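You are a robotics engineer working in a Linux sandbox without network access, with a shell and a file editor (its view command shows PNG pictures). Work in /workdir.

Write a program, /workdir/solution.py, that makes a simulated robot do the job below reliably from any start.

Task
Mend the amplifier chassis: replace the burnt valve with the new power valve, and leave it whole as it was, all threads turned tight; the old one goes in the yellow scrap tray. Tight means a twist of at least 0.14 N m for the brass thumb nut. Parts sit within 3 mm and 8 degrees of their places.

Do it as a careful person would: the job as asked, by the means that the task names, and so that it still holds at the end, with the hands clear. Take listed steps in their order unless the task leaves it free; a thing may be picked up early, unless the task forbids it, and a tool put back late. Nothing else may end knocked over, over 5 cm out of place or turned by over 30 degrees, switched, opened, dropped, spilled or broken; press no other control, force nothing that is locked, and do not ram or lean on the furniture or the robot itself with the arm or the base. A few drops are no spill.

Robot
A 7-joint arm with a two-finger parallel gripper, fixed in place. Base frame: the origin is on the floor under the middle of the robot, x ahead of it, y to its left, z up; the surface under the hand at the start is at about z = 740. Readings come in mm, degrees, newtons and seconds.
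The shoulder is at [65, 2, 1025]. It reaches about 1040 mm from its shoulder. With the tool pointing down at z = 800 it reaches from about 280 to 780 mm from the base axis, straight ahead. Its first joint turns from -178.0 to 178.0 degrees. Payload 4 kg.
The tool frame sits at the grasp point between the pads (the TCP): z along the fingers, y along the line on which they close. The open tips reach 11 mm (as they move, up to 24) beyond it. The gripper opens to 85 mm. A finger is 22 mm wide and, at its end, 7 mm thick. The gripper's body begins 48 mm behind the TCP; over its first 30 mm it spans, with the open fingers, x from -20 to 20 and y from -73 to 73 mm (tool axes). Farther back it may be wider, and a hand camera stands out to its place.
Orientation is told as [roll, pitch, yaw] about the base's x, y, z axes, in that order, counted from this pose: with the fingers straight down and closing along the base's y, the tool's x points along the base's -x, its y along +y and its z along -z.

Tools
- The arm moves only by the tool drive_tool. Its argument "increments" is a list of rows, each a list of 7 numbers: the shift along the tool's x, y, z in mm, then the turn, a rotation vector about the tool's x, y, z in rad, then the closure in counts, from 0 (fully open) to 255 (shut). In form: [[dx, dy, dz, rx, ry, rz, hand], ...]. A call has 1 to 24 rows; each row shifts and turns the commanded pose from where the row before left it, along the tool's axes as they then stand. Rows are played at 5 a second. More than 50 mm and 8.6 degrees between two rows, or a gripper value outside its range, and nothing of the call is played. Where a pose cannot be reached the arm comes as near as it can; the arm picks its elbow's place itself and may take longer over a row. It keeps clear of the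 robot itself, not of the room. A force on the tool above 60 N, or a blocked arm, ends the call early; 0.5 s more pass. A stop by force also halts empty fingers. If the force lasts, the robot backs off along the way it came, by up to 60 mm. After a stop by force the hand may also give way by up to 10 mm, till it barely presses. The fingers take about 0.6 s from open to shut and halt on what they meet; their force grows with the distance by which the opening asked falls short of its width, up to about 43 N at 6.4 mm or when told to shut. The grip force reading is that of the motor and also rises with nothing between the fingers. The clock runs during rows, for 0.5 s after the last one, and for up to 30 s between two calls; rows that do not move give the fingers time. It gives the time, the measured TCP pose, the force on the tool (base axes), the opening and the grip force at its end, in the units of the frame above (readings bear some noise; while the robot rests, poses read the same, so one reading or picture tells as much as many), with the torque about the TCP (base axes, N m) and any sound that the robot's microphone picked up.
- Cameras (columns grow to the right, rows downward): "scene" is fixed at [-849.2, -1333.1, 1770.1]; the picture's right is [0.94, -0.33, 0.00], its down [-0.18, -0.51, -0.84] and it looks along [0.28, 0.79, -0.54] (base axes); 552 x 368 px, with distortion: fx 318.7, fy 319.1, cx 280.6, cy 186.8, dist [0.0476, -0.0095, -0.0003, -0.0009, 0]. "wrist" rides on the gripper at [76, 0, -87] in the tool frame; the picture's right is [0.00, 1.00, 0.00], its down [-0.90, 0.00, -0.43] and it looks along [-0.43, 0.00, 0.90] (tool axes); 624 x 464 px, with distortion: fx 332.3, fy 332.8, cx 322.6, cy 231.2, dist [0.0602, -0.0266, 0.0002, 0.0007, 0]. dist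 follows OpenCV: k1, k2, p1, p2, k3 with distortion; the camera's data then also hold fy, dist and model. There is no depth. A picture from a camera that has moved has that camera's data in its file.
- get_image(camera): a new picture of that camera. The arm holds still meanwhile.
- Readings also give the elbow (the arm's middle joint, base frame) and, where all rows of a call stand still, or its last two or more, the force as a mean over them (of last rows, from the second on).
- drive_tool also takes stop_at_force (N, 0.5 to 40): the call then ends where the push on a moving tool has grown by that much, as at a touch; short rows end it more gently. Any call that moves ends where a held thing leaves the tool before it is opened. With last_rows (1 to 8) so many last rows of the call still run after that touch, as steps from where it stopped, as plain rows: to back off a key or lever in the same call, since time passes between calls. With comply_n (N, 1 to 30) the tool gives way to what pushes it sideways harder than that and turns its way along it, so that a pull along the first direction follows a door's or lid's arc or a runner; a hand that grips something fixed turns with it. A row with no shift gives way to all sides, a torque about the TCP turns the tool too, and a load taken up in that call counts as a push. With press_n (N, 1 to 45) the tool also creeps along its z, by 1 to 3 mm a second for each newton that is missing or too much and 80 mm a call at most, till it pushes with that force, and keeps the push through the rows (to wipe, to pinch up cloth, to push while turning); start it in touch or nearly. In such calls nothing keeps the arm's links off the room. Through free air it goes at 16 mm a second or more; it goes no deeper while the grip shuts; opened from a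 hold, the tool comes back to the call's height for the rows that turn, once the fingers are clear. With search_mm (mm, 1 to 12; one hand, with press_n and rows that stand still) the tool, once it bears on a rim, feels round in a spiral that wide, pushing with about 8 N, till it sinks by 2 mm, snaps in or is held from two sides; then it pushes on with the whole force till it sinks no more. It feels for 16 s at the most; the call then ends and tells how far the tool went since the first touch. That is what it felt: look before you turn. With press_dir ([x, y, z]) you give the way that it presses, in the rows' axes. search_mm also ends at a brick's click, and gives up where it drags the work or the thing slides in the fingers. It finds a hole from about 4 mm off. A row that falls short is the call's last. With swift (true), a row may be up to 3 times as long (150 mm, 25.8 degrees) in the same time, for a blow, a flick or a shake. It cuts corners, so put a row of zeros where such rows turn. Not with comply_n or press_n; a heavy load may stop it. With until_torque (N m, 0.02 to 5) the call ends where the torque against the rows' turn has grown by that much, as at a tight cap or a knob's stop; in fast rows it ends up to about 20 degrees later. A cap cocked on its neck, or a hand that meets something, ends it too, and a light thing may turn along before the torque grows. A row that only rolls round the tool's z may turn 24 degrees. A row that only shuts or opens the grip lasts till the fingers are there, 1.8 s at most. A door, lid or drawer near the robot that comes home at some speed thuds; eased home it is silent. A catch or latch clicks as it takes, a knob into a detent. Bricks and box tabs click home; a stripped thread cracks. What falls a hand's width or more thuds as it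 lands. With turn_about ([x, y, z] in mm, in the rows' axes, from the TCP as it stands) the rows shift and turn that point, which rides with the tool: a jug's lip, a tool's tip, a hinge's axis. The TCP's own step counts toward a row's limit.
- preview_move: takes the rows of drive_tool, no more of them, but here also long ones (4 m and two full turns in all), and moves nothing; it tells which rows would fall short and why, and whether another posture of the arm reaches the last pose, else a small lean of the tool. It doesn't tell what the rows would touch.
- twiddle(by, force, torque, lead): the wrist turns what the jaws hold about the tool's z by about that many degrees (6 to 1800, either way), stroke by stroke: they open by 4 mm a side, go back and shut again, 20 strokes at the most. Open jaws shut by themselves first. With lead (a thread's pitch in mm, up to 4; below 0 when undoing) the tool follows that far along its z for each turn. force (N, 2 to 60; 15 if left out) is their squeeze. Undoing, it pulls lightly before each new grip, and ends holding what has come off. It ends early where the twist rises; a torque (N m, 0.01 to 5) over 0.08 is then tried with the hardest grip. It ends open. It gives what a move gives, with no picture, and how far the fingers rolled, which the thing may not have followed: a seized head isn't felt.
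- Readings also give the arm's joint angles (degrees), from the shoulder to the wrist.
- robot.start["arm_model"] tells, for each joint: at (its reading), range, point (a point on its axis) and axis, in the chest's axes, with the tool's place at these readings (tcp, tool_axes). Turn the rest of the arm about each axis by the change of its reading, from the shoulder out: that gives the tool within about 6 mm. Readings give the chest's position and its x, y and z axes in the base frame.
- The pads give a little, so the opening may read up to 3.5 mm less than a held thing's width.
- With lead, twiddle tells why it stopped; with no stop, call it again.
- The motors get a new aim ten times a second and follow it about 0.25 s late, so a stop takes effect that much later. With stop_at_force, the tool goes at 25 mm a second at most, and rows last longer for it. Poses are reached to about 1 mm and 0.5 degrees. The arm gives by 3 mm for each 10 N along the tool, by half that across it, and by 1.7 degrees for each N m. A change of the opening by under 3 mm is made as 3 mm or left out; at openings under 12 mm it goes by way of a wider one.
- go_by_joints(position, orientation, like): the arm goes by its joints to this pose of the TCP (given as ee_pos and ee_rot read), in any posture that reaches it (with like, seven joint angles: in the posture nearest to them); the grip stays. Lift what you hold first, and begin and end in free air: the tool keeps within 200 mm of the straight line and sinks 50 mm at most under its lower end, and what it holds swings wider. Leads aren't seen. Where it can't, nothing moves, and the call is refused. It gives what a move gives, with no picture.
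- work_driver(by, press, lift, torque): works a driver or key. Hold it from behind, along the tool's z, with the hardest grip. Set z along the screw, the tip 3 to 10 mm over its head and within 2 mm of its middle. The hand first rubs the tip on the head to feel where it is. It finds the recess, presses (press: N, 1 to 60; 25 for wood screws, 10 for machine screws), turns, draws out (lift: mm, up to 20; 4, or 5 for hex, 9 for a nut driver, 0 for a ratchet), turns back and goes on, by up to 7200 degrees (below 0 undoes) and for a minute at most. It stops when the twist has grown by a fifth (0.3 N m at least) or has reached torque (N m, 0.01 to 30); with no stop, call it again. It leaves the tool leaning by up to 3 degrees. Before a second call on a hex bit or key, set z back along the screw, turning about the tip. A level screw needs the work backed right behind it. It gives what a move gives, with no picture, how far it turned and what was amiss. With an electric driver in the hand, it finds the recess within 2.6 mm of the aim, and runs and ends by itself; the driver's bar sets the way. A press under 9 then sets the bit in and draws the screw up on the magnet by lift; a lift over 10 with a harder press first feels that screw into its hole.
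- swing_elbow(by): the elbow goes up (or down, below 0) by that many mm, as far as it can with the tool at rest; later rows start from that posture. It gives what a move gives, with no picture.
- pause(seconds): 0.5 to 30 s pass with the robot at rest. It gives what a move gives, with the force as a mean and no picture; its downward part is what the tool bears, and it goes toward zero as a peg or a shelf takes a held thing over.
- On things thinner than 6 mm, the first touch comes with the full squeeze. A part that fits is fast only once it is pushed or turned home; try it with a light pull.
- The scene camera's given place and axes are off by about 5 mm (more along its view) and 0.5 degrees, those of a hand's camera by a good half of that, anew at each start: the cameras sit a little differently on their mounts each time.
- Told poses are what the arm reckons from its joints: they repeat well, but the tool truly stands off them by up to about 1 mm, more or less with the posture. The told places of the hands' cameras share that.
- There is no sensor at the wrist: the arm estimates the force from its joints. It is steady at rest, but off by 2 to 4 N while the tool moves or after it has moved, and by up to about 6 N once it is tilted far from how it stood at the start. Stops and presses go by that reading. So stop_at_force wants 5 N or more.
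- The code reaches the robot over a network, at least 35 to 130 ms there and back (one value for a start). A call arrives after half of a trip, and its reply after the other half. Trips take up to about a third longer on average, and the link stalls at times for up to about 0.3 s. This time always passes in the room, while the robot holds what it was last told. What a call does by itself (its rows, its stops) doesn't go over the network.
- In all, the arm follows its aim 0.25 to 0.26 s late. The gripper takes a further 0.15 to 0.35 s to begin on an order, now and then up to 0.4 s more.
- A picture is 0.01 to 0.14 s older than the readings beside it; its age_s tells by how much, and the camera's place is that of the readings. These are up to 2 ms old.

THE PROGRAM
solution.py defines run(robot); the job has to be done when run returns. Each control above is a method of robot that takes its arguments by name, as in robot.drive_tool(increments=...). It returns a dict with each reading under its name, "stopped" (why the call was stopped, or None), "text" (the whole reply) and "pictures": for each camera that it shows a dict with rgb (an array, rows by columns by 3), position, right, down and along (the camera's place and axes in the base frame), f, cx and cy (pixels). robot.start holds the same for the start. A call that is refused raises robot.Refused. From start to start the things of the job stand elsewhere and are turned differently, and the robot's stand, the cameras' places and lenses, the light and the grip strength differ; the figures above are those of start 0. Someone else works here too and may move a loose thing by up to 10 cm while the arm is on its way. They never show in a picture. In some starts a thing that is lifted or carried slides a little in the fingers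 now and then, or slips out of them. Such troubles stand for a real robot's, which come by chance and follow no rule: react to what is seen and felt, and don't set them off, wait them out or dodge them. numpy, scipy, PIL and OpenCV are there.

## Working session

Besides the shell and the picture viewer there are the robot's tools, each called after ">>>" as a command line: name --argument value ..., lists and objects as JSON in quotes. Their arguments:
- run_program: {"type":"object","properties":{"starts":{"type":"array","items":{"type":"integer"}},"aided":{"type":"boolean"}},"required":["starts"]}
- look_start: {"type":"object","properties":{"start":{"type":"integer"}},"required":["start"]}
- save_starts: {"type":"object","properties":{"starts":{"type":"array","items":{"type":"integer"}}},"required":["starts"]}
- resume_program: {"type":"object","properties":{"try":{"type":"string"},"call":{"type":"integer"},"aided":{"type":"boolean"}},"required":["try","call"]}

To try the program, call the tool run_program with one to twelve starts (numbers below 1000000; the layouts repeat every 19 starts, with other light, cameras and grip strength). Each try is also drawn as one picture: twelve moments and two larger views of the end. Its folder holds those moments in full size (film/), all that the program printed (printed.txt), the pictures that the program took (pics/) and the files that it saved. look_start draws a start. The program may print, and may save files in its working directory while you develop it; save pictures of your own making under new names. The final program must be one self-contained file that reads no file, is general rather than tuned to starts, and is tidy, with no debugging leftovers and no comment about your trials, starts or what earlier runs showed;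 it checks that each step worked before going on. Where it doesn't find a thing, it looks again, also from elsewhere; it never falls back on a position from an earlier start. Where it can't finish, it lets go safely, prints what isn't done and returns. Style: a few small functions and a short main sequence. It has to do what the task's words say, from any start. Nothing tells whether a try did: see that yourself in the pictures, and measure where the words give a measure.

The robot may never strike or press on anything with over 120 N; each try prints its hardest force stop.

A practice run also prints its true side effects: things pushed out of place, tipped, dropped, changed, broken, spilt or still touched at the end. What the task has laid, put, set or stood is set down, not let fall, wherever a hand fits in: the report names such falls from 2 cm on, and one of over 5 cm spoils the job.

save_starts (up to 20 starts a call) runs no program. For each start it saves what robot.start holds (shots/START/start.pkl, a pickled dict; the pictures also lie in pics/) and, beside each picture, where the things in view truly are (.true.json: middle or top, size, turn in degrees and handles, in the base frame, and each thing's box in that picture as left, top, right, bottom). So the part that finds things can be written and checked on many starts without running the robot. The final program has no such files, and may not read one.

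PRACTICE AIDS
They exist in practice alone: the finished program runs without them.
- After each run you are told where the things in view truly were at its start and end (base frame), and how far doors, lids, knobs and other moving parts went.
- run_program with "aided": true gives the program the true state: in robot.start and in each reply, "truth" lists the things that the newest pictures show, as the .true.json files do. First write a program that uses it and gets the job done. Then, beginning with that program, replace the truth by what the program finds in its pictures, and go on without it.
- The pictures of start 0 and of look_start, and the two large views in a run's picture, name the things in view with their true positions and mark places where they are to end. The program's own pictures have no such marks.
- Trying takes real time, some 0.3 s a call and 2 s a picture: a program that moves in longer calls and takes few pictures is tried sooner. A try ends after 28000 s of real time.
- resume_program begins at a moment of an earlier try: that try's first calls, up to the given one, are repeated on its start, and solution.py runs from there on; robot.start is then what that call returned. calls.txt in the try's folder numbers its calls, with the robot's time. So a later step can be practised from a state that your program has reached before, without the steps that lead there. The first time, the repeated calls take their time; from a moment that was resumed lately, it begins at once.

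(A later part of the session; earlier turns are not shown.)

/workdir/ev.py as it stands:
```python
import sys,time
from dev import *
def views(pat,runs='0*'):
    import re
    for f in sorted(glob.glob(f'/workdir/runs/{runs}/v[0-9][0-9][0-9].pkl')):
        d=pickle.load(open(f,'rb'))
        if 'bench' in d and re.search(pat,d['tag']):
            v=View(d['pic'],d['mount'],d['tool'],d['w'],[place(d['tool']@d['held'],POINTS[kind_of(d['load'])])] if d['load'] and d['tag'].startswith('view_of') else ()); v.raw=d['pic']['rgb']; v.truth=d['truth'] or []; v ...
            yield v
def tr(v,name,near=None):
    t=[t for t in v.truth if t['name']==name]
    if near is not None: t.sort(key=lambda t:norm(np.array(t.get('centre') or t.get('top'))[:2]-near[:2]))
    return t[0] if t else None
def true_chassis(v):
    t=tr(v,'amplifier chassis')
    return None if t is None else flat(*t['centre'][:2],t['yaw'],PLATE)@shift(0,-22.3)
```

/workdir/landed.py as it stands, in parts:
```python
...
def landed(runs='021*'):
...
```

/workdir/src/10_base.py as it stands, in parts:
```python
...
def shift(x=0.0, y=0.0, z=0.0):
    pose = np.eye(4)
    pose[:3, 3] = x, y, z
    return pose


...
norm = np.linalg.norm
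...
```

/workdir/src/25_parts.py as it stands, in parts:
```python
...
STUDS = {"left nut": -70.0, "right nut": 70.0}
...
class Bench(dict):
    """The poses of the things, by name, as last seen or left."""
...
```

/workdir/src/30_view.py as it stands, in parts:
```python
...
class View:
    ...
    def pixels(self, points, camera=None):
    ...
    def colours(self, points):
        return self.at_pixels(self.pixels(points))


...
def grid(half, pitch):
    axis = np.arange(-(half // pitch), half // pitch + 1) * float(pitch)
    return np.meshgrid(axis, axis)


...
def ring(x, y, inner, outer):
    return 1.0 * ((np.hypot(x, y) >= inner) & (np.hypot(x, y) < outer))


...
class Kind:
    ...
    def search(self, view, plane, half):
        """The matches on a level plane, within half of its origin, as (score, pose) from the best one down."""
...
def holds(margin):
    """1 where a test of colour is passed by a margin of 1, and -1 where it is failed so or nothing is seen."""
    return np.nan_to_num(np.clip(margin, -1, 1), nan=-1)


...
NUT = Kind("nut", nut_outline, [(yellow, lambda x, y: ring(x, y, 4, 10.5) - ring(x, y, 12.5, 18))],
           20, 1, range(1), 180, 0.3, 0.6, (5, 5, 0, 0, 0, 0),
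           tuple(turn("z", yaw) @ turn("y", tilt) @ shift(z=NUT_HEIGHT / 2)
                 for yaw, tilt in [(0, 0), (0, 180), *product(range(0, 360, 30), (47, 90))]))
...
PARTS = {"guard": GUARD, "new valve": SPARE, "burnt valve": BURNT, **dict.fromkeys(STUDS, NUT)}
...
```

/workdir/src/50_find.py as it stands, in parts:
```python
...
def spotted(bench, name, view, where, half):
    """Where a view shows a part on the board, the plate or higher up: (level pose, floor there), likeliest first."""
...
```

```bash
cd /workdir && cat e_land.py; echo ------; cat t43.py; echo ------; cat edit.py; echo ------; cat dev.py; echo -----; cat e_reg.py; ls runs | tail -40
```

```text
from e_reg import *
from landed import landed
class A:
    def __init__(s,b,v): s.bench=b; s.v=v; s.two=False
    def view_of(s,*a): s.two=True; return s.v
_fp=fit_pose; Q=[]
import dev
def fp(*a):
    r=_fp(*a); Q.append(round(r[1],2)); return r
dev.fit_pose=fp
for name,c,tilt,yaw,vs in landed():
    if not re.search(sys.argv[1],name) or c[2]<700: continue
    b=Bench(vs[0].d['bench']); b[name]=shift(*c); t0=time.time()
    if 'nut' in name:   # the other nut, where it truly is
        o=[n for n in STUDS if n!=name][0]
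    v=vs[0]; far=norm(v.camera[:3,3]-c); ray=v.camera[:3,2]; where=shift(*(v.camera[:3,3]+ray*(760-v.camera[2,3])/ray[2]))
    s=spotted(b,name,v,where,0.7*max(far,380))
    d=[norm(v.pixels(p[:3,3])-v.pixels(c))*far/332 for p,f in s]
    rank=next((i for i,x in enumerate(d) if x<{'nut':10,'guard':35,'valve':15}[kind_of(name)]),None)
    out=f'{vs[0].id} {name[:5]} z{c[2]:.0f} t{tilt:.0f} far{far:.0f} rank {rank}/{len(s)}'+('' if rank is None else ' dz%.0f'%(s[rank][0][2,3]-c[2]))
    if len(vs)==3:
        s=spotted(b,name,vs[1],shift(*c)@shift(5,5),PARTS[name].distance/5)
        if not s: out+=' | close: none'
        else:
            Q.clear(); a=A(b,vs[2]); p=examine(a,name,vs[1],*s[0])
            out+=f' | floor {s[0][1]:.0f} q{Q} '+('None' if p is None else 't%.0f err %s'%(tilt_of(p),(mid(name,p)-c).round(1)))
    print(out,'%.0fs'%(time.time()-t0),flush=True)
------
exec(open('t42.py').read().split('V={')[0])
K=dataclasses.replace(BURNT,cues=[(red,lambda x,y:body(x,y)-side(x,y)),(lambda r,g,b:contrast(b,8,.4),lambda x,y:dome(x,y)-body(x,y))])
for v,c,t,far in data:
    s,p=next(K.search(v,flat(c[0],c[1],0,c[2]),6)); p,q=fit_pose([v],K.outline,[p@LYING],K.leeway); p=p@inv(LYING)
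    def col(x0,x1,y0=-8,y1=8,z=10):
        x,y=np.meshgrid(np.linspace(x0,x1,8),np.linspace(y0,y1,8)); a=np.log(v.colours(place(p,np.dstack([x,y,0*x+z])))+8); r,g,b=np.nanmedian(a,axis=(0,1)); return '%.2f %.2f %.2f'%(r-g,g-b,g)
    print(v.id[9:],'q%.2f'%q,'body',col(-6,16),'| neck',col(21,28),'| dome',col(35,39,-5,5,7),'| base',col(-28,-13),'| side',col(-5,25,18,22,-5))
------
def sub(p,a,b,n=1):
    p=F.get(p,p); s=open(p).read(); assert a in s,(p,a); open(p,'w').write(s.replace(a,b) if n==0 else s.replace(a,b,n))
def cut(p,a,b,new):
    p=F.get(p,p); s=open(p).read(); i=s.index(a); j=s.index(b,i) if b else len(s); open(p,'w').write(s[:i]+new+s[j:])
F=dict(B='src/10_base.py',R='src/20_hand.py',P='src/25_parts.py',V='src/30_view.py',A='src/40_arm.py',F='src/50_find.py',H='src/60_handle.py',J='src/70_job.py')
------
import pickle,glob
exec(''.join(open(f).read() for f in sorted(glob.glob('/workdir/src/[0-9]*.py'))))
_View=View
def View(pic,mount,tool,w,extra=()):
    v=_View(pic,mount,[place(tool,list(product(*zip(a,b)))) for a,b in finger_boxes(w)]+list(extra)); v.tool=tool; return v
np.set_printoptions(precision=2,suppress=True,linewidth=160)
def tool_of(p,r):
    T=shift(*p); T[:3,:3]=Rotation.from_euler('xyz',r,degrees=True).as_matrix(); return T@DOWN
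def old(run,i,mount=np.zeros(6),w=85.3):
    p,r,pic,tr=pickle.load(open(f'/workdir/runs/{run}/v{i:02d}.pkl','rb'))
    v=View(pic,mount,tool_of(p,r),w); v.raw=pic['rgb']; return v
def draw(v,curves,sc=3,crop=None,col=(0,255,0),raw=True,pad=25,size=None):
    px=[v.pixels(c) for c in curves]
    im=np.uint8(v.raw if raw else np.nan_to_num(v.rgb,nan=255))[...,::-1]
    if crop is None:
        a=np.vstack(px); crop=(*np.maximum(a.min(0)-pad,0).astype(int),*np.minimum(a.max(0)+pad,(624,464)).astype(int))
    x0,y0,x1,y1=crop
    if x1<=x0 or y1<=y0: x0,y0,x1,y1=0,0,624,464
    if size: sc=size/max(x1-x0,y1-y0)
    im=cv2.resize(im[y0:y1,x0:x1],None,fx=sc,fy=sc,interpolation=cv2.INTER_CUBIC)
    for p in px:
        for q in ((p-(x0,y0)+.5)*sc-.5): cv2.circle(im,(int(q[0]*8),int(q[1]*8)),8,col,-1,cv2.LINE_AA,3)
    return im
def sheet(ims,cols,out='/workdir/pics/a.png'):
    h=max(i.shape[0] for i in ims);w=max(i.shape[1] for i in ims)
    W=np.zeros((h*((len(ims)+cols-1)//cols),w*cols,3),np.uint8)
    for k,i in enumerate(ims): W[k//cols*h:k//cols*h+i.shape[0],k%cols*w:k%cols*w+i.shape[1]]=i
    cv2.imwrite(out,W)
from truths import things
def shot(i):
    s=pickle.load(open(f'/workdir/shots/{i}/start.pkl','rb')); pic=s['pictures']['wrist']
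    v=View(pic,np.zeros(6),tool_of(s['ee_pos'],s['ee_rot']),s['gripper_width']); v.raw=pic['rgb']; return v
def true_board(i):
    tr,y=things(i%19)['yellow scrap tray inside'][0]
    return flat(*tr[:2],y)@shift(-222,75)
def load(run,i,mount=None):
    d=pickle.load(open(glob.glob(f'/workdir/runs/{run}*')[0]+f'/v{i:03d}.pkl','rb')) if '_' not in run else pickle.load(open(f'/workdir/runs/{run}/v{i:03d}.pkl','rb'))
    v=View(d['pic'],d['mount'] if mount is None else mount,d['tool'],d['w']); v.raw=d['pic']['rgb']; v.truth=d['truth']; v.tag=d['tag']; v.w=d['w']; return v
def nviews(run): return len(glob.glob(f'/workdir/runs/{run}/v[0-9][0-9][0-9].pkl'))
def plot(x,ys,w=450,h=200,ymax=255,xr=None):
    im=np.full((h,w,3),255,np.uint8); xr=xr or (x.min(),x.max())
    ys=np.asarray(ys).reshape(len(x),-1)
    for k in range(ys.shape[1]):
        ok=np.isfinite(ys[:,k]); cv2.polylines(im,[np.int32(np.c_[(x[ok]-xr[0])/(xr[1]-xr[0])*w,h-ys[ok,k]/ymax*h])],False,[(0,0,255),(0,160,0),(255,0,0),(0,0,0)][k%4])
    return im
-----
from ev import *
import re
TN={'guard':'red valve guard','new valve':'power valve','burnt valve':'burnt valve','left nut':'brass thumb nut','right nut':'brass thumb nut'}
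MID={'guard':-8.5,'nut':-6.5,'valve':31}
def mid(name,p): return place(p,(0,0,MID[kind_of(name)]))
def err(v,name,p):
    t=tr(v,TN[name],mid(name,p))
    return np.full(3,np.nan) if t is None else mid(name,p)-t['centre']
def summ(label,rows):
    q=np.array([r[1] for r in rows]); e=np.array([r[2] for r in rows])
    print(label,len(rows),'q min %.2f p10 %.2f med %.2f'%(q.min(),np.percentile(q,10),np.median(q)),'xy err med %.1f max %.1f'%(np.nanmedian(norm(e[:,:2],axis=1)),np.nanmax(norm(e[:,:2],axis=1))),'z med %.1f max %.1f'%(np.nanmedian(e[:,2]),np.nanmax(abs(e[:,2]))))
    for r in rows:
        if r[1]<0.7 or norm(r[2])>3.5: print('    ',r[0],'q%.2f'%r[1],r[2],*r[3:])
import collections
def reach(R):
    out=collections.defaultdict(list)
    for v in views('^reach_for',R):
        b=v.d['bench']; tcp=place(v.tool,(0,0,70))
        name=min((n for n in TN if n in b),key=lambda n:norm(mid(n,b[n])+(0,0,20*('valve' in n and is_upright(b[n])))-tcp)+(30 if n=='guard' and v.d['w']<50 else 0)+(99 if n!='guard' and v.d['w']>50 else 0))
        lee=(3,3,0,0,0,0 if is_upright(b[name]) and name!='guard' else 3)
        p,q=fit_pose([v],PARTS[name].outline,[b[name]],lee)
        out[name.replace('left ','').replace('right ','')+(' up' if b[name][2,3]>790 or 'valve' in name and is_upright(b[name]) else '')].append((v.id,q,err(v,name,p),'moved %.1f'%gap(p,b[name])[0]))
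    for k,r in out.items(): summ('reach '+k,r)
def held(R):
    out=collections.defaultdict(list)
    for v in views('^check_load',R):
        name=v.d['load']; g=v.tool@v.d['held']
        if not is_upright(g): continue
        lee={"nut": (0.5, 0.5, 4, 0, 0, 0), "guard": (2, 2, 3, 1, 1, 1), "valve": (2, 2, 3, 1.5, 1.5, 1.5)}[kind_of(name)]
        p,q=fit_pose([v],PARTS[name].outline,[raised(g,-s) for s in range(0,25,6)],lee)
        out[kind_of(name)].append((v.id,q,err(v,name,p),'moved',(p-g)[:3,3],'tilt %.1f'%tilt_of(p)))
    for k,r in out.items(): summ('held '+k,r)
def calib(R):
    rows=[]
    for v in views('calibrate',R):
        b=Bench(v.d['bench'])
        for n in STUDS:
            c=v.pixels(b.seat(n)[:3,3])
            if not (30<c[0]<590 and 30<c[1]<430) or np.isnan(v.colours([[b.seat(n)[:3,3]]])).any(): continue
            p=NUT.sight(v,b.seat(n),18); rows.append((v.id,0,np.zeros(3)) if p is None else (v.id,fit_pose([v],nut_outline,[p],NUT.leeway)[1],err(v,n,p)*.5))
    summ('calib',rows)
def lying(R):
    out=collections.defaultdict(list)
    for v in views('^view_of<find<find_loose',R):
        tag=v.d['tag']; b=Bench(v.d['bench']); tgt=place(v.camera,(0,-.14*200,200))
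        names=['new valve'] if 'find_spare' in tag else ['burnt valve'] if 'is_scrapped' in tag else ['guard'] if 'guard' in tag else list(STUDS) if 'nut' in tag else []
        names=[n for n in names if n in b]
        if not names: continue
        name=min(names,key=lambda n:norm(v.pixels(mid(n,b[n]))-(320,185)))
        far=norm(v.camera[:3,3]-mid(name,b[name])); t0=time.time()
        s=spotted(b,name,v,b[name]@inv(USUAL[kind_of(name)]),0.7*far)
        if not s: out[name].append((v.id,0,np.zeros(3),'none',far)); continue
        g=s[0][0]@USUAL[kind_of(name)]
        p,q=fit_pose([v],PARTS[name].outline,[g],PARTS[name].leeway)
        out[name].append((v.id,q,err(v,name,p),'n',len(s),'far %.0f'%far,'floor',s[0][1],'%.1fs'%(time.time()-t0)))
    for k,r in out.items(): summ('lying '+k,r)
def level(R):
    rows=[]
    for v in views('^view_of<find<survey',R):
        t=true_chassis(v)
        if t is None: continue
        p=CHASSIS.sight(v,t@flat(10,5,3),60); rows.append((v.id,0,np.zeros(3)) if p is None else (v.id,fit_pose([v],chassis_outline,[p],CHASSIS.leeway)[1],(p-t)[:3,3]*.5,'yaw %.1f'%wrap(yaw_of(p)-yaw_of(t))))
    summ('chassis',rows); rows=[]
    for v in views('^view_of<find_board',R):
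        if tr(v,'amplifier board') is None: continue
        t=tr(v,'amplifier board'); t=flat(*t['centre'][:2],t['yaw'],MAT)
        p=BOARD.sight(v,t@flat(10,5,3),60); rows.append((v.id,0,np.zeros(3)) if p is None else (v.id,fit_pose([v],BOARD.outline,[p],BOARD.leeway)[1]+.2,(p-t)[:3,3]*.3))
    summ('board',rows); rows=[]
    for v in views('check_stripe<plug_in',R):
        s=Bench(v.d['bench']).seat('new valve'); p=SOCKET.sight(v,s,10)
        rows.append((v.id,0,np.zeros(3)) if p is None else (v.id,fit_pose([v],socket_outline,[p],SOCKET.leeway)[1],(p-s)[:3,3]))
    summ('socket',rows); rows=[]
    for v in views('check_load<stand_in',R):
        s=v.d['bench']['block']; p=BLOCK.sight(v,s,12)
        rows.append((v.id,0,np.zeros(3)) if p is None else (v.id,fit_pose([v],block_outline,[p],BLOCK.leeway)[1]+.1,(p-s)[:3,3]*.3))
    summ('block',rows); rows=[]
    vs=list(views('^view_of<straighten',R))
    for a,c in zip(vs[::2],vs[1::2]):
        socket=Bench(a.d['bench']).seat('new valve'); leaning=[socket@flat(0,0,yaw,9)@turn('y',14) for yaw in range(0,360,45)]
        p,q=fit_pose([a,c],valve_outline,[socket,raised(socket,10),*leaning],(2,2,3,3,3,0)); rows.append((a.id,q,err(a,'new valve',p)))
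        print('   ',a.id,'q%.2f'%q,'tilt %.1f'%tilt_of(p),'z %.1f'%p[2,3],tr(a,'power valve',p[:3,3])['tilt'],tr(a,'power valve',p[:3,3])['foot_top_z'])
if __name__=='__main__':
    for f in sys.argv[2:]: globals()[f](sys.argv[1])
010_start0
011_start0
012_start0
013_start0
014_start0
015_start0
016_start0
017_start0
017_start8
018_start1
018_start13
018_start16
018_start17
018_start21
018_start4
019_start16
020_start116
020_start118
020_start119
020_start121
020_start123
020_start124
020_start125
020_start126
020_start128
020_start129
020_start130
020_start132
021_start126
021_start133
021_start134
021_start135
021_start136
021_start137
021_start138
021_start139
021_start141
021_start142
021_start144
021_start146
```

```bash
cd /workdir && cat mock.py; echo -----; cat mock2.py; echo -----; cat landed.py; cat vw.py
```

```text
import sys,time,json
from dev import *
exec(compile(''.join(open(f).read() for f in sorted(glob.glob('/workdir/src/[0-9]*.py'))),'solution.py','exec'))
W={}
AX={1:-177,3:-5,6:120,8:-57,13:-1,16:5,17:-38}
def world(i,stripe=0,flipdome=0):
    t=things(i); b=true_board(i)
    if 'amplifier board' in t: c,y=t['amplifier board'][0]; b=flat(*c[:2],y)
    if i==6: b=flat(*place(flat(437,469,-47),(-200,-122,0))[:2],-47)
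    b=raised(b,MAT); W.clear(); W['board']=b; W['block']=b@BLOCK_ON_BOARD
    c,y=t['red valve guard'][0]; W['chassis']=flat(*c[:2],y,PLATE)
    c,y=t['yellow scrap tray inside'][0]; W['tray']=flat(*c[:2],y,770)
    c,y=t['spare'][0]
    W['new valve']=flat(*W['block'][:2,3],y,BLOCK_TOP) if c[2]>780 else flat(*c[:2],AX.get(i,y+85+190*flipdome),765.1)@LYING@turn('z',stripe)
class Robot:
    class Refused(Exception): pass
    def __init__(s,i):
        st=pickle.load(open(f'shots/{i}/start.pkl','rb')); s.start=st; s.cmd=tool_of(st['ee_pos'],st['ee_rot']); s.w=85.3; s.q=np.array(st['joint angles']); s.t=0; s.n=0; s.shut=21
    def reply(s,stopped=None,**k):
        s.n+=1
        return dict(ee_pos=s.cmd[:3,3].tolist(),ee_rot=Rotation.from_matrix((s.cmd@DOWN)[:3,:3]).as_euler('xyz',degrees=True),gripper_width=s.w,stopped=stopped,**{'joint angles':s.q,'fingers rolled':10},**k)
    def drive_tool(s,increments,stop_at_force=None,**o):
        assert len(increments)<=24; json.dumps(increments)
        for r in increments:
            assert norm(r[:3])<=50 and (np.degrees(norm(r[3:6]))<=8.6 or (norm(r[:5])<1e-9 and np.degrees(abs(r[5]))<=24)) and 0<=r[6]<=255,r
            new=s.cmd@twist(np.r_[r[:3],np.degrees(r[3:6])])
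            qs=joint_angles([new],np.arange(-60,61,10))[:,0]; ok=np.all((qs>JOINT_LOW)&(qs<JOINT_HIGH),axis=1)
            if not ok.any(): print('   SHORT',new[:3,3]); return s.reply('fell short')
            d=np.where(ok,np.abs(np.nan_to_num(qs)-s.q).max(1),1e9)
            if d.min()>60: print('   JUMP',s.q,qs[d.argmin()])
            s.q=qs[d.argmin()]; s.cmd=new; s.t+=.2
            s.w=85.3*(1-r[6]/255) if r[6]<255 else s.shut
        s.t+=.5
        if stop_at_force and ARM.load: s.cmd=raised(s.cmd,3)
        return s.reply()
    def go_by_joints(s,position,orientation,like):
        json.dumps([position,orientation,like])
        s.cmd=tool_of(position,orientation); s.t+=np.abs(s.q-like).max()/20+.5; s.q=np.array(like); return s.reply()
    def twiddle(s,by,**o):
        json.dumps([by,o]); s.t+=25; s.w=21 if by<0 else 31
        return s.reply('it has come off' if by<0 else 'the torque')
class V:
    def __init__(s,arm): s.camera=arm.pose@CAMERA
Arm.look=lambda self,past_load=False:V(self)
_hold,_rel,_reach=Arm.hold,Arm.release,reach_for
HELD=[None]
def hold(self,name,pose):
    if name=='new valve' and self.load is None: HELD[0]=inv(self.pose)@W[name]
    _hold(self,name,pose)
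def rel(self):
    n=self.load
    if n=='new valve': W[n]=self.pose@HELD[0]
    p=place(inv(W['board']),self.carried[:3,3]); OUT.append(f'put {n.split()[0]}({p[0]:.0f},{p[1]:.0f})t{np.degrees(np.arccos(-self.pose[2,2])):.0f}')
    _rel(self)
def reach_for(arm,name,grasps):
    arm.robot.shut=WIDTH[kind_of(name)]; _reach(arm,name,grasps)
    if 'valve' in name:
        g=inv(arm.bench[name])@arm.pose; OUT.append(f'take {name.split()[0]} lean{np.degrees(np.arccos(-g[2,2])):.0f} tilt{np.degrees(np.arccos(-arm.pose[2,2])):.0f}')
Arm.hold,Arm.release=hold,rel
def find(arm,kind,guess,plausible=lambda p:True):
    arm.view_of(guess[:3,3],kind.distance)
    if kind is SPARE: v=W['new valve']; guess=flat(*place(v,(0,0,31))[:2],bearing(v[:2,2]),765.1)
    if not plausible(guess): print('   IMPLAUSIBLE',kind.name)
    return guess
def sight(view,name,pose,held=False):
    if name=='new valve' and not held and is_upright(pose) and not is_upright(W[name]): raise Failed('x')
    return pose
def with_stripe(view,valve):
    v=ARM.pose@HELD[0] if ARM.load else W['new valve']
    return flat(*valve[:2,3],yaw_of(v),valve[2,3]) if abs(wrap(bearing(place(inv(v),view.camera[:3,3]))+90))<65 else None
Kind.search=lambda self,view,guess,half:iter([(1,guess)])
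Kind.sight=lambda self,view,guess,half,plausible=None:guess
def fit_pose(views,outline,guess,*a): return guess,1
def survey(arm):
    b=arm.bench; arm.view_of(W['board'][:3,3],560)
    for n in ('board','tray','block','chassis'): b[n]=W[n]
    b['new valve']=b['block']; b['guard']=b.on_chassis(0,GUARD_TOP); find(arm,CHASSIS,b['chassis'])
    near=min((b.on_chassis(x,NUT_TOP) for x in STUDS.values()),key=lambda p:norm(p[:2,3]))
    for side,height in ((60,140),(60,55),(-60,55),(-120,110)): arm.travel(shift(*near[:3,3])@shift(z=height)@hand(outward(near)+side))
    b.update({name:b.on_chassis(x,NUT_TOP) for name,x in STUDS.items()})
    b['good valve'],b['burnt valve']=(b.on_chassis(x,SOCKET_TOP) for x in (-SOCKET_X,SOCKET_X))
def tell_valves_apart(arm): arm.view_of(arm.bench.on_chassis(0,GUARD_TOP)[:3,3],200)
_init=Arm.__init__
def init(self,*a):
    global ARM
    _init(self,*a); ARM=self
Arm.__init__=init
if __name__=='__main__':
  for a in sys.argv[1:]:
    i,stripe,fl=(list(map(int,a.split(',')))+[0,0])[:3]
    world(i,stripe,fl); r=Robot(i); OUT=[]; t0=time.time()
    try: run(r)
    except Failed as e: OUT.append('FAILED '+str(e))
    print(a,f'sim {r.t:.0f} calls {r.n} cpu {time.time()-t0:.0f}',' | '.join(OUT if len(OUT)<16 else OUT[:7]+OUT[-1:]),flush=True)
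-----
"""where loads travel, in board coordinates"""
from mock import *
import mock
P=[]
_d,_g=Robot.drive_tool,Robot.go_by_joints
def rec(tool):
    a=mock.ARM
    if a.load: P.append((a.load,sys._getframe(4).f_code.co_name,*place(inv(W['board']),(tool@a.held)[:3,3])))
def d(s,increments,**o):
    c=s.cmd
    for r in increments:
        c=c@twist(np.r_[r[:3],np.degrees(r[3:6])]); rec(c)
    return _d(s,increments,**o)
def g(s,position,orientation,like):
    n=int(np.abs(s.q-like).max()/4)+1
    for q in np.linspace(s.q,like,n+1)[1:]: rec(tool_pose(q) if n>1 else tool_of(position,orientation))
    return _g(s,position,orientation,like)
Robot.drive_tool,Robot.go_by_joints=d,g
for i in map(int,sys.argv[1:]):
    world(i); r=Robot(i); mock.OUT=[]; P.clear(); run(r); out=[]
    for n in ('new valve','left nut','right nut','guard','burnt valve'):
        p=np.array([x[2:] for x in P if x[0]==n])
        off=(p[:,1]<-130)|(np.abs(p[:,0])>290)
        out.append(f'{n.split()[0]} n{len(p)} off{off.sum()} ymin{p[:,1].min():.0f} x{np.abs(p[:,0]).max():.0f} z{p[:,2].max():.0f}')
    print(i,' | '.join(out),flush=True)
-----
from ev import *
import re
def landed(runs='021*'):
    for f in sorted(glob.glob(f'/workdir/runs/{runs}/log.txt')):
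        run=f.split('/')[-2]
        for l in open(f):
            m=re.match(r'LANDED (.*?) chassis \[(.*?)\] board \[(.*?)\] tilt (\S+) z (\[.*?\]) yaw (\S+) view (\d+)',l)
            if m:
                i=int(m[7]); vs=[]
                for k in (i-1,i,i+1):
                    try: d=pickle.load(open(f'/workdir/runs/{run}/v{k:03d}.pkl','rb'))
                    except: continue
                    if 'record' in d['tag']:
                        v=View(d['pic'],d['mount'],d['tool'],d['w']); v.raw=d['pic']['rgb']; v.truth=d['truth']; v.d=d; v.id=f'{run[9:]}:{k}'; vs.append(v)
                c=place(vs[0].d['bench']['chassis'],np.array(m[2].split(),float))
                yield m[1],c,float(m[4]),float(m[6]),vs
if __name__=='__main__':
    ims=[]; S=int(sys.argv[4]) if len(sys.argv)>4 else 125
    for name,c,tilt,yaw,vs in landed():
        if re.search(sys.argv[1],name) and eval(sys.argv[2]) and c[2]>700 and len(vs)==3:
            r=float(sys.argv[3])
            for v in vs[1:]:
                p=v.pixels(c); k=r*332/norm(v.camera[:3,3]-c)
                M=np.array([[S/k,0,S-p[0]*S/k],[0,S/k,S-p[1]*S/k]])
                im=cv2.warpAffine(np.uint8(v.raw)[...,::-1],M,(2*S,2*S),flags=cv2.INTER_CUBIC); cv2.putText(im,f'{v.id} t{tilt:.0f}',(3,15),0,.5,(0,255,255),1); ims.append(im)
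    sheet(ims,750//S)
import sys
from ev import *
# usage: vw.py cols scale RUN:idx ...
cols=int(sys.argv[1]); sc=float(sys.argv[2]); ims=[]
for a in sys.argv[3:]:
    run,idx=a.split(':')
    for i in idx.split(','):
        v=load(run,int(i)); im=cv2.resize(np.uint8(v.raw)[...,::-1],None,fx=sc,fy=sc,interpolation=cv2.INTER_AREA); cv2.putText(im,f'{run[9:]}:{i}',(5,18),0,.6,(0,255,255),2); ims.append(im)
sheet(ims,cols)
```

```bash
cd /workdir && cat ev.py; python3 landed.py nut 'True' 30 62 && echo ok
```

```text
import sys,time
from dev import *
def views(pat,runs='0*'):
    import re
    for f in sorted(glob.glob(f'/workdir/runs/{runs}/v[0-9][0-9][0-9].pkl')):
        d=pickle.load(open(f,'rb'))
        if 'bench' in d and re.search(pat,d['tag']):
            v=View(d['pic'],d['mount'],d['tool'],d['w'],[place(d['tool']@d['held'],POINTS[kind_of(d['load'])])] if d['load'] and d['tag'].startswith('view_of') else ()); v.raw=d['pic']['rgb']; v.truth=d['truth'] or []; v.d=d; v.id=f.split('/')[-2]+':'+f[-7:-4]
            yield v
def tr(v,name,near=None):
    t=[t for t in v.truth if t['name']==name]
    if near is not None: t.sort(key=lambda t:norm(np.array(t.get('centre') or t.get('top'))[:2]-near[:2]))
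    return t[0] if t else None
def true_chassis(v):
    t=tr(v,'amplifier chassis')
    return None if t is None else flat(*t['centre'][:2],t['yaw'],PLATE)@shift(0,-22.3)
ok
```

View /workdir/pics/a.png

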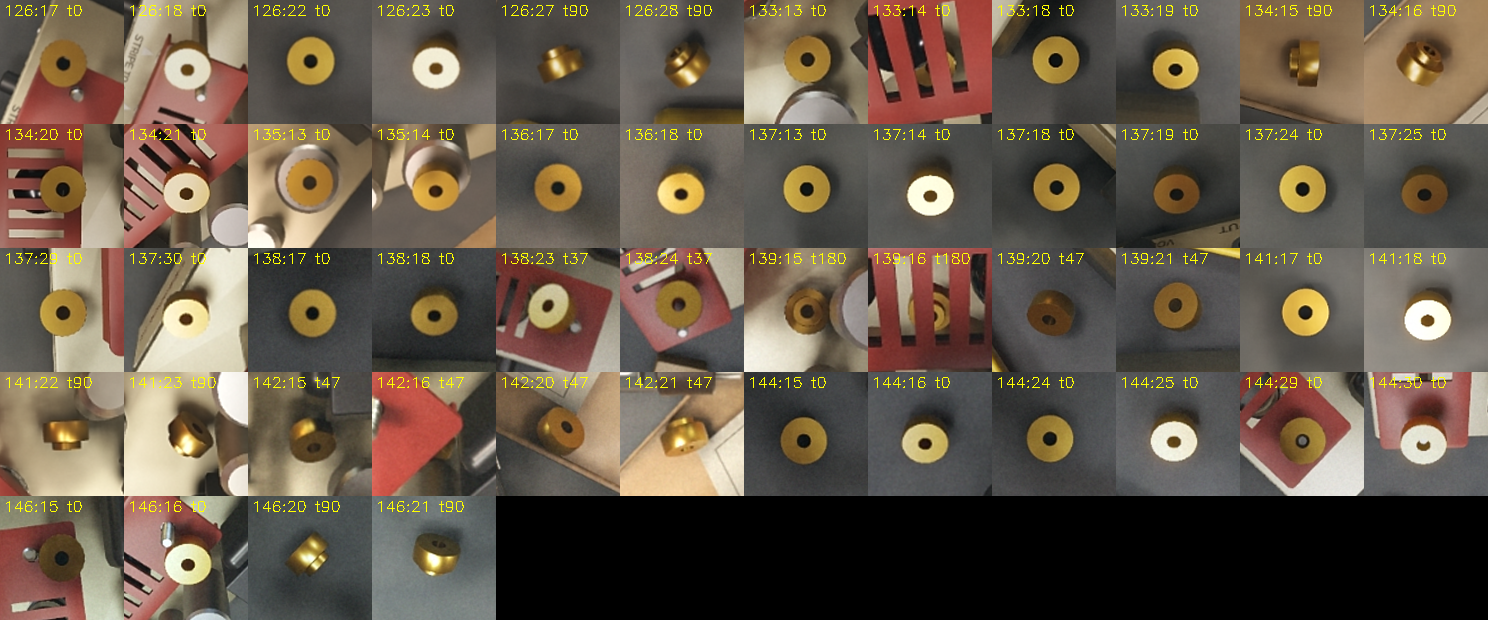

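```bash
cd /workdir && cat > t44.py <<'E'
from landed import *
for name,c,tilt,yaw,vs in landed():
    if 'nut' not in name or c[2]<700: continue
    out=''
    for v in vs:
        x,y=grid(20,1); a=np.log(v.colours(np.dstack([x+c[0],y+c[1],0*x+c[2]+3]))+8); rr=np.hypot(x,y)
        i=a[(rr>3.5)&(rr<8)]; o=a[(rr>14)&(rr<19)]
        f=lambda a:'%.2f %.2f %.1f'%(np.nanmedian(a[:,0]-a[:,1]),np.nanmedian(a[:,1]-a[:,2]),np.nanmedian(a[:,1]))
        out+=' | '+f(i)+' / '+f(o)
    print(vs[0].id,'t%.0f'%tilt,out)
E
python3 t44.py 2>/dev/null
```

```text
126:16 t0  | 0.19 0.83 5.1 / 0.13 0.22 4.7 | 0.30 0.81 4.7 / 0.13 0.19 4.7 | 0.02 0.10 5.4 / 0.18 0.14 4.9
126:21 t0  | 0.11 0.44 5.3 / 0.06 0.05 4.6 | 0.20 0.85 5.1 / 0.03 0.05 4.3 | 0.02 0.10 5.5 / 0.08 0.08 4.7
126:26 t90  | 0.19 0.46 4.8 / 0.04 0.05 4.6 | 0.29 0.69 4.5 / 0.04 0.05 4.4 | 0.26 0.66 4.6 / 0.03 0.04 4.6
133:12 t0  | 0.22 0.82 5.0 / 0.08 0.18 5.0 | 0.25 0.85 4.9 / 0.10 0.21 4.7 | 0.68 0.11 4.4 / 0.64 0.12 4.3
133:17 t0  | 0.11 0.59 5.4 / 0.03 0.03 4.6 | 0.20 0.85 5.0 / 0.01 0.03 4.3 | 0.17 0.76 5.2 / 0.02 0.03 4.2
134:14 t90  | 0.28 0.60 4.7 / 0.22 0.35 4.9 | 0.31 0.80 4.5 / 0.21 0.29 4.7 | 0.31 0.71 4.7 / 0.20 0.30 4.9
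134:19 t0  | 0.12 0.45 5.3 / 0.37 0.12 4.8 | 0.29 0.87 4.7 / 0.29 0.15 4.4 | 0.08 0.18 5.4 / 0.30 0.17 4.5
135:12 t0  | 0.28 0.89 5.1 / 0.12 0.19 5.2 | 0.32 0.89 4.9 / 0.13 0.22 5.0 | 0.28 0.90 5.1 / 0.10 0.10 4.6
136:16 t0  | 0.21 0.84 5.2 / 0.06 0.08 4.6 | 0.29 0.85 4.9 / 0.04 0.05 4.5 | 0.20 0.78 5.3 / 0.06 0.07 4.7
137:12 t0  | 0.14 0.74 5.3 / 0.00 0.04 4.6 | 0.20 0.85 5.0 / 0.00 0.04 4.4 | 0.01 0.12 5.6 / 0.03 0.07 4.5
137:17 t0  | 0.22 0.82 5.0 / -0.00 0.05 4.4 | 0.23 0.85 4.9 / -0.03 0.03 4.1 | 0.39 0.73 4.4 / -0.02 0.03 4.1
137:23 t0  | 0.11 0.62 5.3 / 0.01 0.05 4.6 | 0.17 0.83 5.2 / 0.00 0.05 4.5 | 0.35 0.68 4.4 / -0.01 0.04 4.3
137:28 t0  | 0.17 0.80 5.2 / 0.03 0.10 4.9 | 0.22 0.85 5.0 / 0.03 0.14 5.1 | 0.06 0.30 5.5 / 0.03 0.11 5.4
138:16 t0  | 0.19 0.77 4.9 / -0.03 -0.00 4.1 | 0.20 0.80 4.9 / -0.03 -0.02 4.2 | 0.21 0.77 4.9 / -0.04 -0.01 4.0
138:22 t37  | 0.22 0.78 4.7 / 0.36 0.03 4.7 | 0.13 0.46 4.8 / 0.58 0.07 4.1 | 0.24 0.81 4.8 / 0.32 0.02 4.6
139:14 t180  | 0.18 0.75 5.2 / 0.05 0.13 5.3 | 0.32 0.67 4.5 / 0.11 0.17 4.9 | 0.71 0.20 4.2 / 0.65 0.09 4.1
139:19 t47  | 0.32 0.60 4.2 / 0.02 -0.01 4.6 | 0.34 0.54 4.1 / 0.01 -0.01 4.5 | 0.29 0.73 4.7 / 0.01 -0.01 4.4
141:16 t0  | 0.08 0.34 5.4 / 0.05 0.06 4.8 | 0.19 0.85 5.2 / 0.02 0.05 4.5 | 0.00 0.06 5.6 / 0.05 0.07 4.9
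141:21 t90  | 0.33 0.72 4.6 / 0.12 0.24 4.9 | 0.32 0.71 4.6 / 0.10 0.23 5.1 | 0.28 0.56 4.4 / 0.07 0.20 5.2
142:14 t47  | 0.25 0.64 4.5 / 0.09 0.22 4.9 | 0.24 0.53 4.3 / 0.09 0.21 4.6 | 0.81 0.16 4.5 / 0.75 0.14 4.4
142:19 t47  | 0.23 0.76 4.9 / 0.16 0.24 5.1 | 0.31 0.62 4.5 / 0.15 0.19 4.6 | 0.27 0.77 5.0 / 0.16 0.25 5.1
144:14 t0  | 0.12 0.66 5.1 / -0.02 -0.02 4.4 | 0.22 0.78 4.8 / -0.03 -0.01 4.1 | 0.11 0.51 5.2 / -0.01 -0.03 4.4
144:23 t0  | 0.10 0.51 5.2 / -0.01 -0.01 4.5 | 0.18 0.78 4.9 / -0.01 -0.01 4.3 | 0.02 0.10 5.5 / 0.02 0.01 4.6
144:28 t0  | 0.21 0.76 4.8 / 0.59 0.05 4.3 | 0.23 0.76 4.7 / 0.60 0.06 4.4 | 0.02 0.09 5.5 / 0.27 0.05 4.7
146:14 t0  | 0.12 0.82 5.2 / 0.42 0.09 4.7 | 0.24 0.51 4.2 / 0.39 0.10 4.5 | -0.01 0.17 5.5 / 0.17 0.09 4.5
146:19 t90  | 0.09 0.45 5.0 / -0.06 0.01 4.8 | 0.17 0.66 4.8 / -0.07 -0.00 4.4 | 0.17 0.67 4.8 / -0.06 0.01 4.8
```

```bash
cd /workdir && cat > t45.py <<'E'
from landed import *
import dataclasses,dev
data=[x for x in landed() if 'nut' in x[0] and x[1][2]>700]
def b1(r,g,b): return holds((g-b-0.42)/0.1)
def b2(r,g,b): return holds((g-b+1.2*np.clip(g-5.2,0,None)-0.42)/0.1)
def b3(r,g,b): return holds((g-b+0.8*np.clip(g-5.15,0,None)-0.42)/0.12)
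T1=lambda x,y: ring(x,y,3.5,9)-ring(x,y,13,17)
for label,cues,least in (('b1',[(b1,T1)],.4),('b2',[(b2,T1)],.4),('b3',[(b3,T1)],.4)):
    K=dataclasses.replace(NUT,cues=cues,least=least)
    for n in STUDS: dev.PARTS[n]=K
    out=[]
    for name,c,tilt,yaw,vs in data:
        b=Bench(vs[0].d['bench']); b[name]=shift(*c); o=vs[0].id+' t%.0f'%tilt
        for v in vs[:2]:
            far=norm(v.camera[:3,3]-c); ray=v.camera[:3,2]; where=shift(*(v.camera[:3,3]+ray*(760-v.camera[2,3])/ray[2]))
            s=spotted(b,name,v,where,0.7*max(far,380)) if v is vs[0] else spotted(b,name,v,shift(*c)@shift(5,5),36)
            d=[norm(v.pixels(p[:3,3])-v.pixels(c))*far/332 for p,f in s]
            rank=next((i for i,x in enumerate(d) if x<10),None)
            sc=next(K.search(v,shift(*c)@shift(z=6),8))[0]
            o+=' %s/%d(%.2f)'%(rank,len(s),sc)+('' if rank is None or abs(s[rank][0][2,3]-c[2]-6)<6 else 'dz%.0f'%(s[rank][0][2,3]-c[2]))
        out.append(o)
    print(label); print('\n'.join(' | '.join('%-44s'%x for x in out[i:i+3]) for i in range(0,len(out),3)))
E
python3 t45.py 2>/dev/null
```

```text
b1
126:16 t0 0/4(1.00) 0/1(1.00)                | 126:21 t0 2/15(0.74) 0/1(1.00)               | 126:26 t90 10/22(0.53) 0/4(0.72)            
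133:12 t0 0/10(1.00) 0/2(1.00)               | 133:17 t0 0/22(1.00) 0/1(1.00)               | 134:14 t90 0/2(0.67)dz43 0/1(0.82)dz43      
134:19 t0 1/15(0.69) 0/1(1.00)               | 135:12 t0 0/7(1.00) 0/1(1.00)                | 136:16 t0 0/12(1.00) 0/1(1.00)              
137:12 t0 0/6(1.00) 0/1(1.00)                | 137:17 t0 0/8(1.00) 0/2(1.00)                | 137:23 t0 1/17(1.00) 0/1(1.00)              
137:28 t0 1/9(1.00) 0/1(1.00)                | 138:16 t0 0/6(1.00) 0/1(1.00)                | 138:22 t37 0/11(1.00) 0/1(0.56)             
139:14 t180 0/13(1.00) 0/1(0.95)             | 139:19 t47 1/16(0.92) 0/4(0.93)              | 141:16 t0 None/7(0.23) 0/1(1.00)            
141:21 t90 0/22(0.92) 0/1(0.80)              | 142:14 t47 0/10(0.98) 0/1(0.83)              | 142:19 t47 1/24(0.87)dz14 0/1(0.96)         
144:14 t0 0/16(1.00) 0/1(1.00)               | 144:23 t0 0/17(0.81) 0/1(1.00)               | 144:28 t0 0/17(1.00)dz0 0/1(1.00)dz0        
146:14 t0 0/1(1.00) 0/1(0.89)                | 146:19 t90 4/18(0.59) 0/1(0.70)             
b2
126:16 t0 0/4(1.00) 0/1(1.00)                | 126:21 t0 0/11(0.99) 0/1(1.00)               | 126:26 t90 0/9(0.62) 0/4(0.74)              
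133:12 t0 0/8(1.00) 0/1(1.00)                | 133:17 t0 0/10(1.00) 0/1(1.00)               | 134:14 t90 0/2(0.78) 0/1(0.84)dz43          
134:19 t0 0/9(0.94) 0/1(1.00)                | 135:12 t0 0/8(1.00) 0/2(0.99)                | 136:16 t0 0/13(1.00) 0/1(1.00)              
137:12 t0 0/6(1.00) 0/1(1.00)                | 137:17 t0 0/8(1.00) 0/2(1.00)                | 137:23 t0 1/15(1.00) 0/1(1.00)              
137:28 t0 2/10(0.94) 0/1(1.00)               | 138:16 t0 0/6(1.00) 0/1(1.00)                | 138:22 t37 0/11(1.00) 0/1(0.66)             
139:14 t180 0/9(0.89) 0/1(0.95)              | 139:19 t47 1/12(0.92) 0/4(0.93)              | 141:16 t0 0/15(0.98) 0/1(1.00)              
141:21 t90 0/11(0.92) 0/4(0.80)              | 142:14 t47 0/19(0.98) 0/2(0.82)              | 142:19 t47 1/17(0.95)dz14 0/1(0.96)         
144:14 t0 0/10(1.00) 0/1(1.00)               | 144:23 t0 0/11(0.89) 0/1(1.00)               | 144:28 t0 0/9(1.00)dz0 0/1(1.00)dz0         
146:14 t0 0/2(1.00) 0/1(0.89)                | 146:19 t90 0/16(0.70) 0/1(0.73)             
b3
126:16 t0 0/4(1.00) 0/1(1.00)                | 126:21 t0 0/10(0.98) 0/1(1.00)               | 126:26 t90 0/9(0.61) 0/4(0.74)              
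133:12 t0 0/7(1.00) 0/1(1.00)                | 133:17 t0 0/10(1.00) 0/1(1.00)               | 134:14 t90 0/2(0.71) None/0(0.82)           
134:19 t0 0/9(0.91) 0/1(1.00)                | 135:12 t0 0/8(1.00) 0/1(0.99)                | 136:16 t0 0/12(1.00) 0/1(1.00)              
137:12 t0 0/6(1.00) 0/1(1.00)                | 137:17 t0 0/9(1.00) 0/2(1.00)                | 137:23 t0 1/15(1.00) 0/1(1.00)              
137:28 t0 2/10(0.98) 0/1(1.00)               | 138:16 t0 0/6(1.00) 0/1(1.00)                | 138:22 t37 0/11(1.00) 0/1(0.68)             
139:14 t180 0/10(0.96) 0/1(0.94)             | 139:19 t47 1/14(0.91) 0/4(0.92)              | 141:16 t0 0/16(0.97) 0/1(1.00)              
141:21 t90 0/10(0.91) 0/1(0.80)              | 142:14 t47 0/11(0.96) 0/1(0.80)              | 142:19 t47 1/12(0.94)dz14 0/1(0.96)         
144:14 t0 0/10(1.00) 0/1(1.00)               | 144:23 t0 0/11(0.90) 0/1(1.00)               | 144:28 t0 0/9(1.00)dz0 0/1(1.00)dz0         
146:14 t0 0/1(1.00) 0/1(0.86)                | 146:19 t90 0/15(0.68) 0/1(0.73)             
```

```bash
cd /workdir && grep -h "LANDED.*nut" runs/021_start134/log.txt runs/021_start142/log.txt; python3 vw.py 2 1 021_start134:14,15 021_start142:19,21
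```

```text
LANDED left nut chassis [-163.  190.  -55.] board [-120.  175.    0.] tilt 90 z [736.0, 765.0] yaw 102.0 view 15
LANDED right nut chassis [-28.  13.  95.] board [-37. -31. 150.] tilt 0 z [893.0, 906.0] yaw 15.0 view 20
LANDED left nut chassis [-43.  48.  10.] board [-117.  -30.   65.] tilt 47 z [800.0, 830.0] yaw 131.0 view 15
LANDED right nut chassis [365. 141. -56.] board [257. 157.  -1.] tilt 47 z [734.0, 764.0] yaw -8.0 view 20
```

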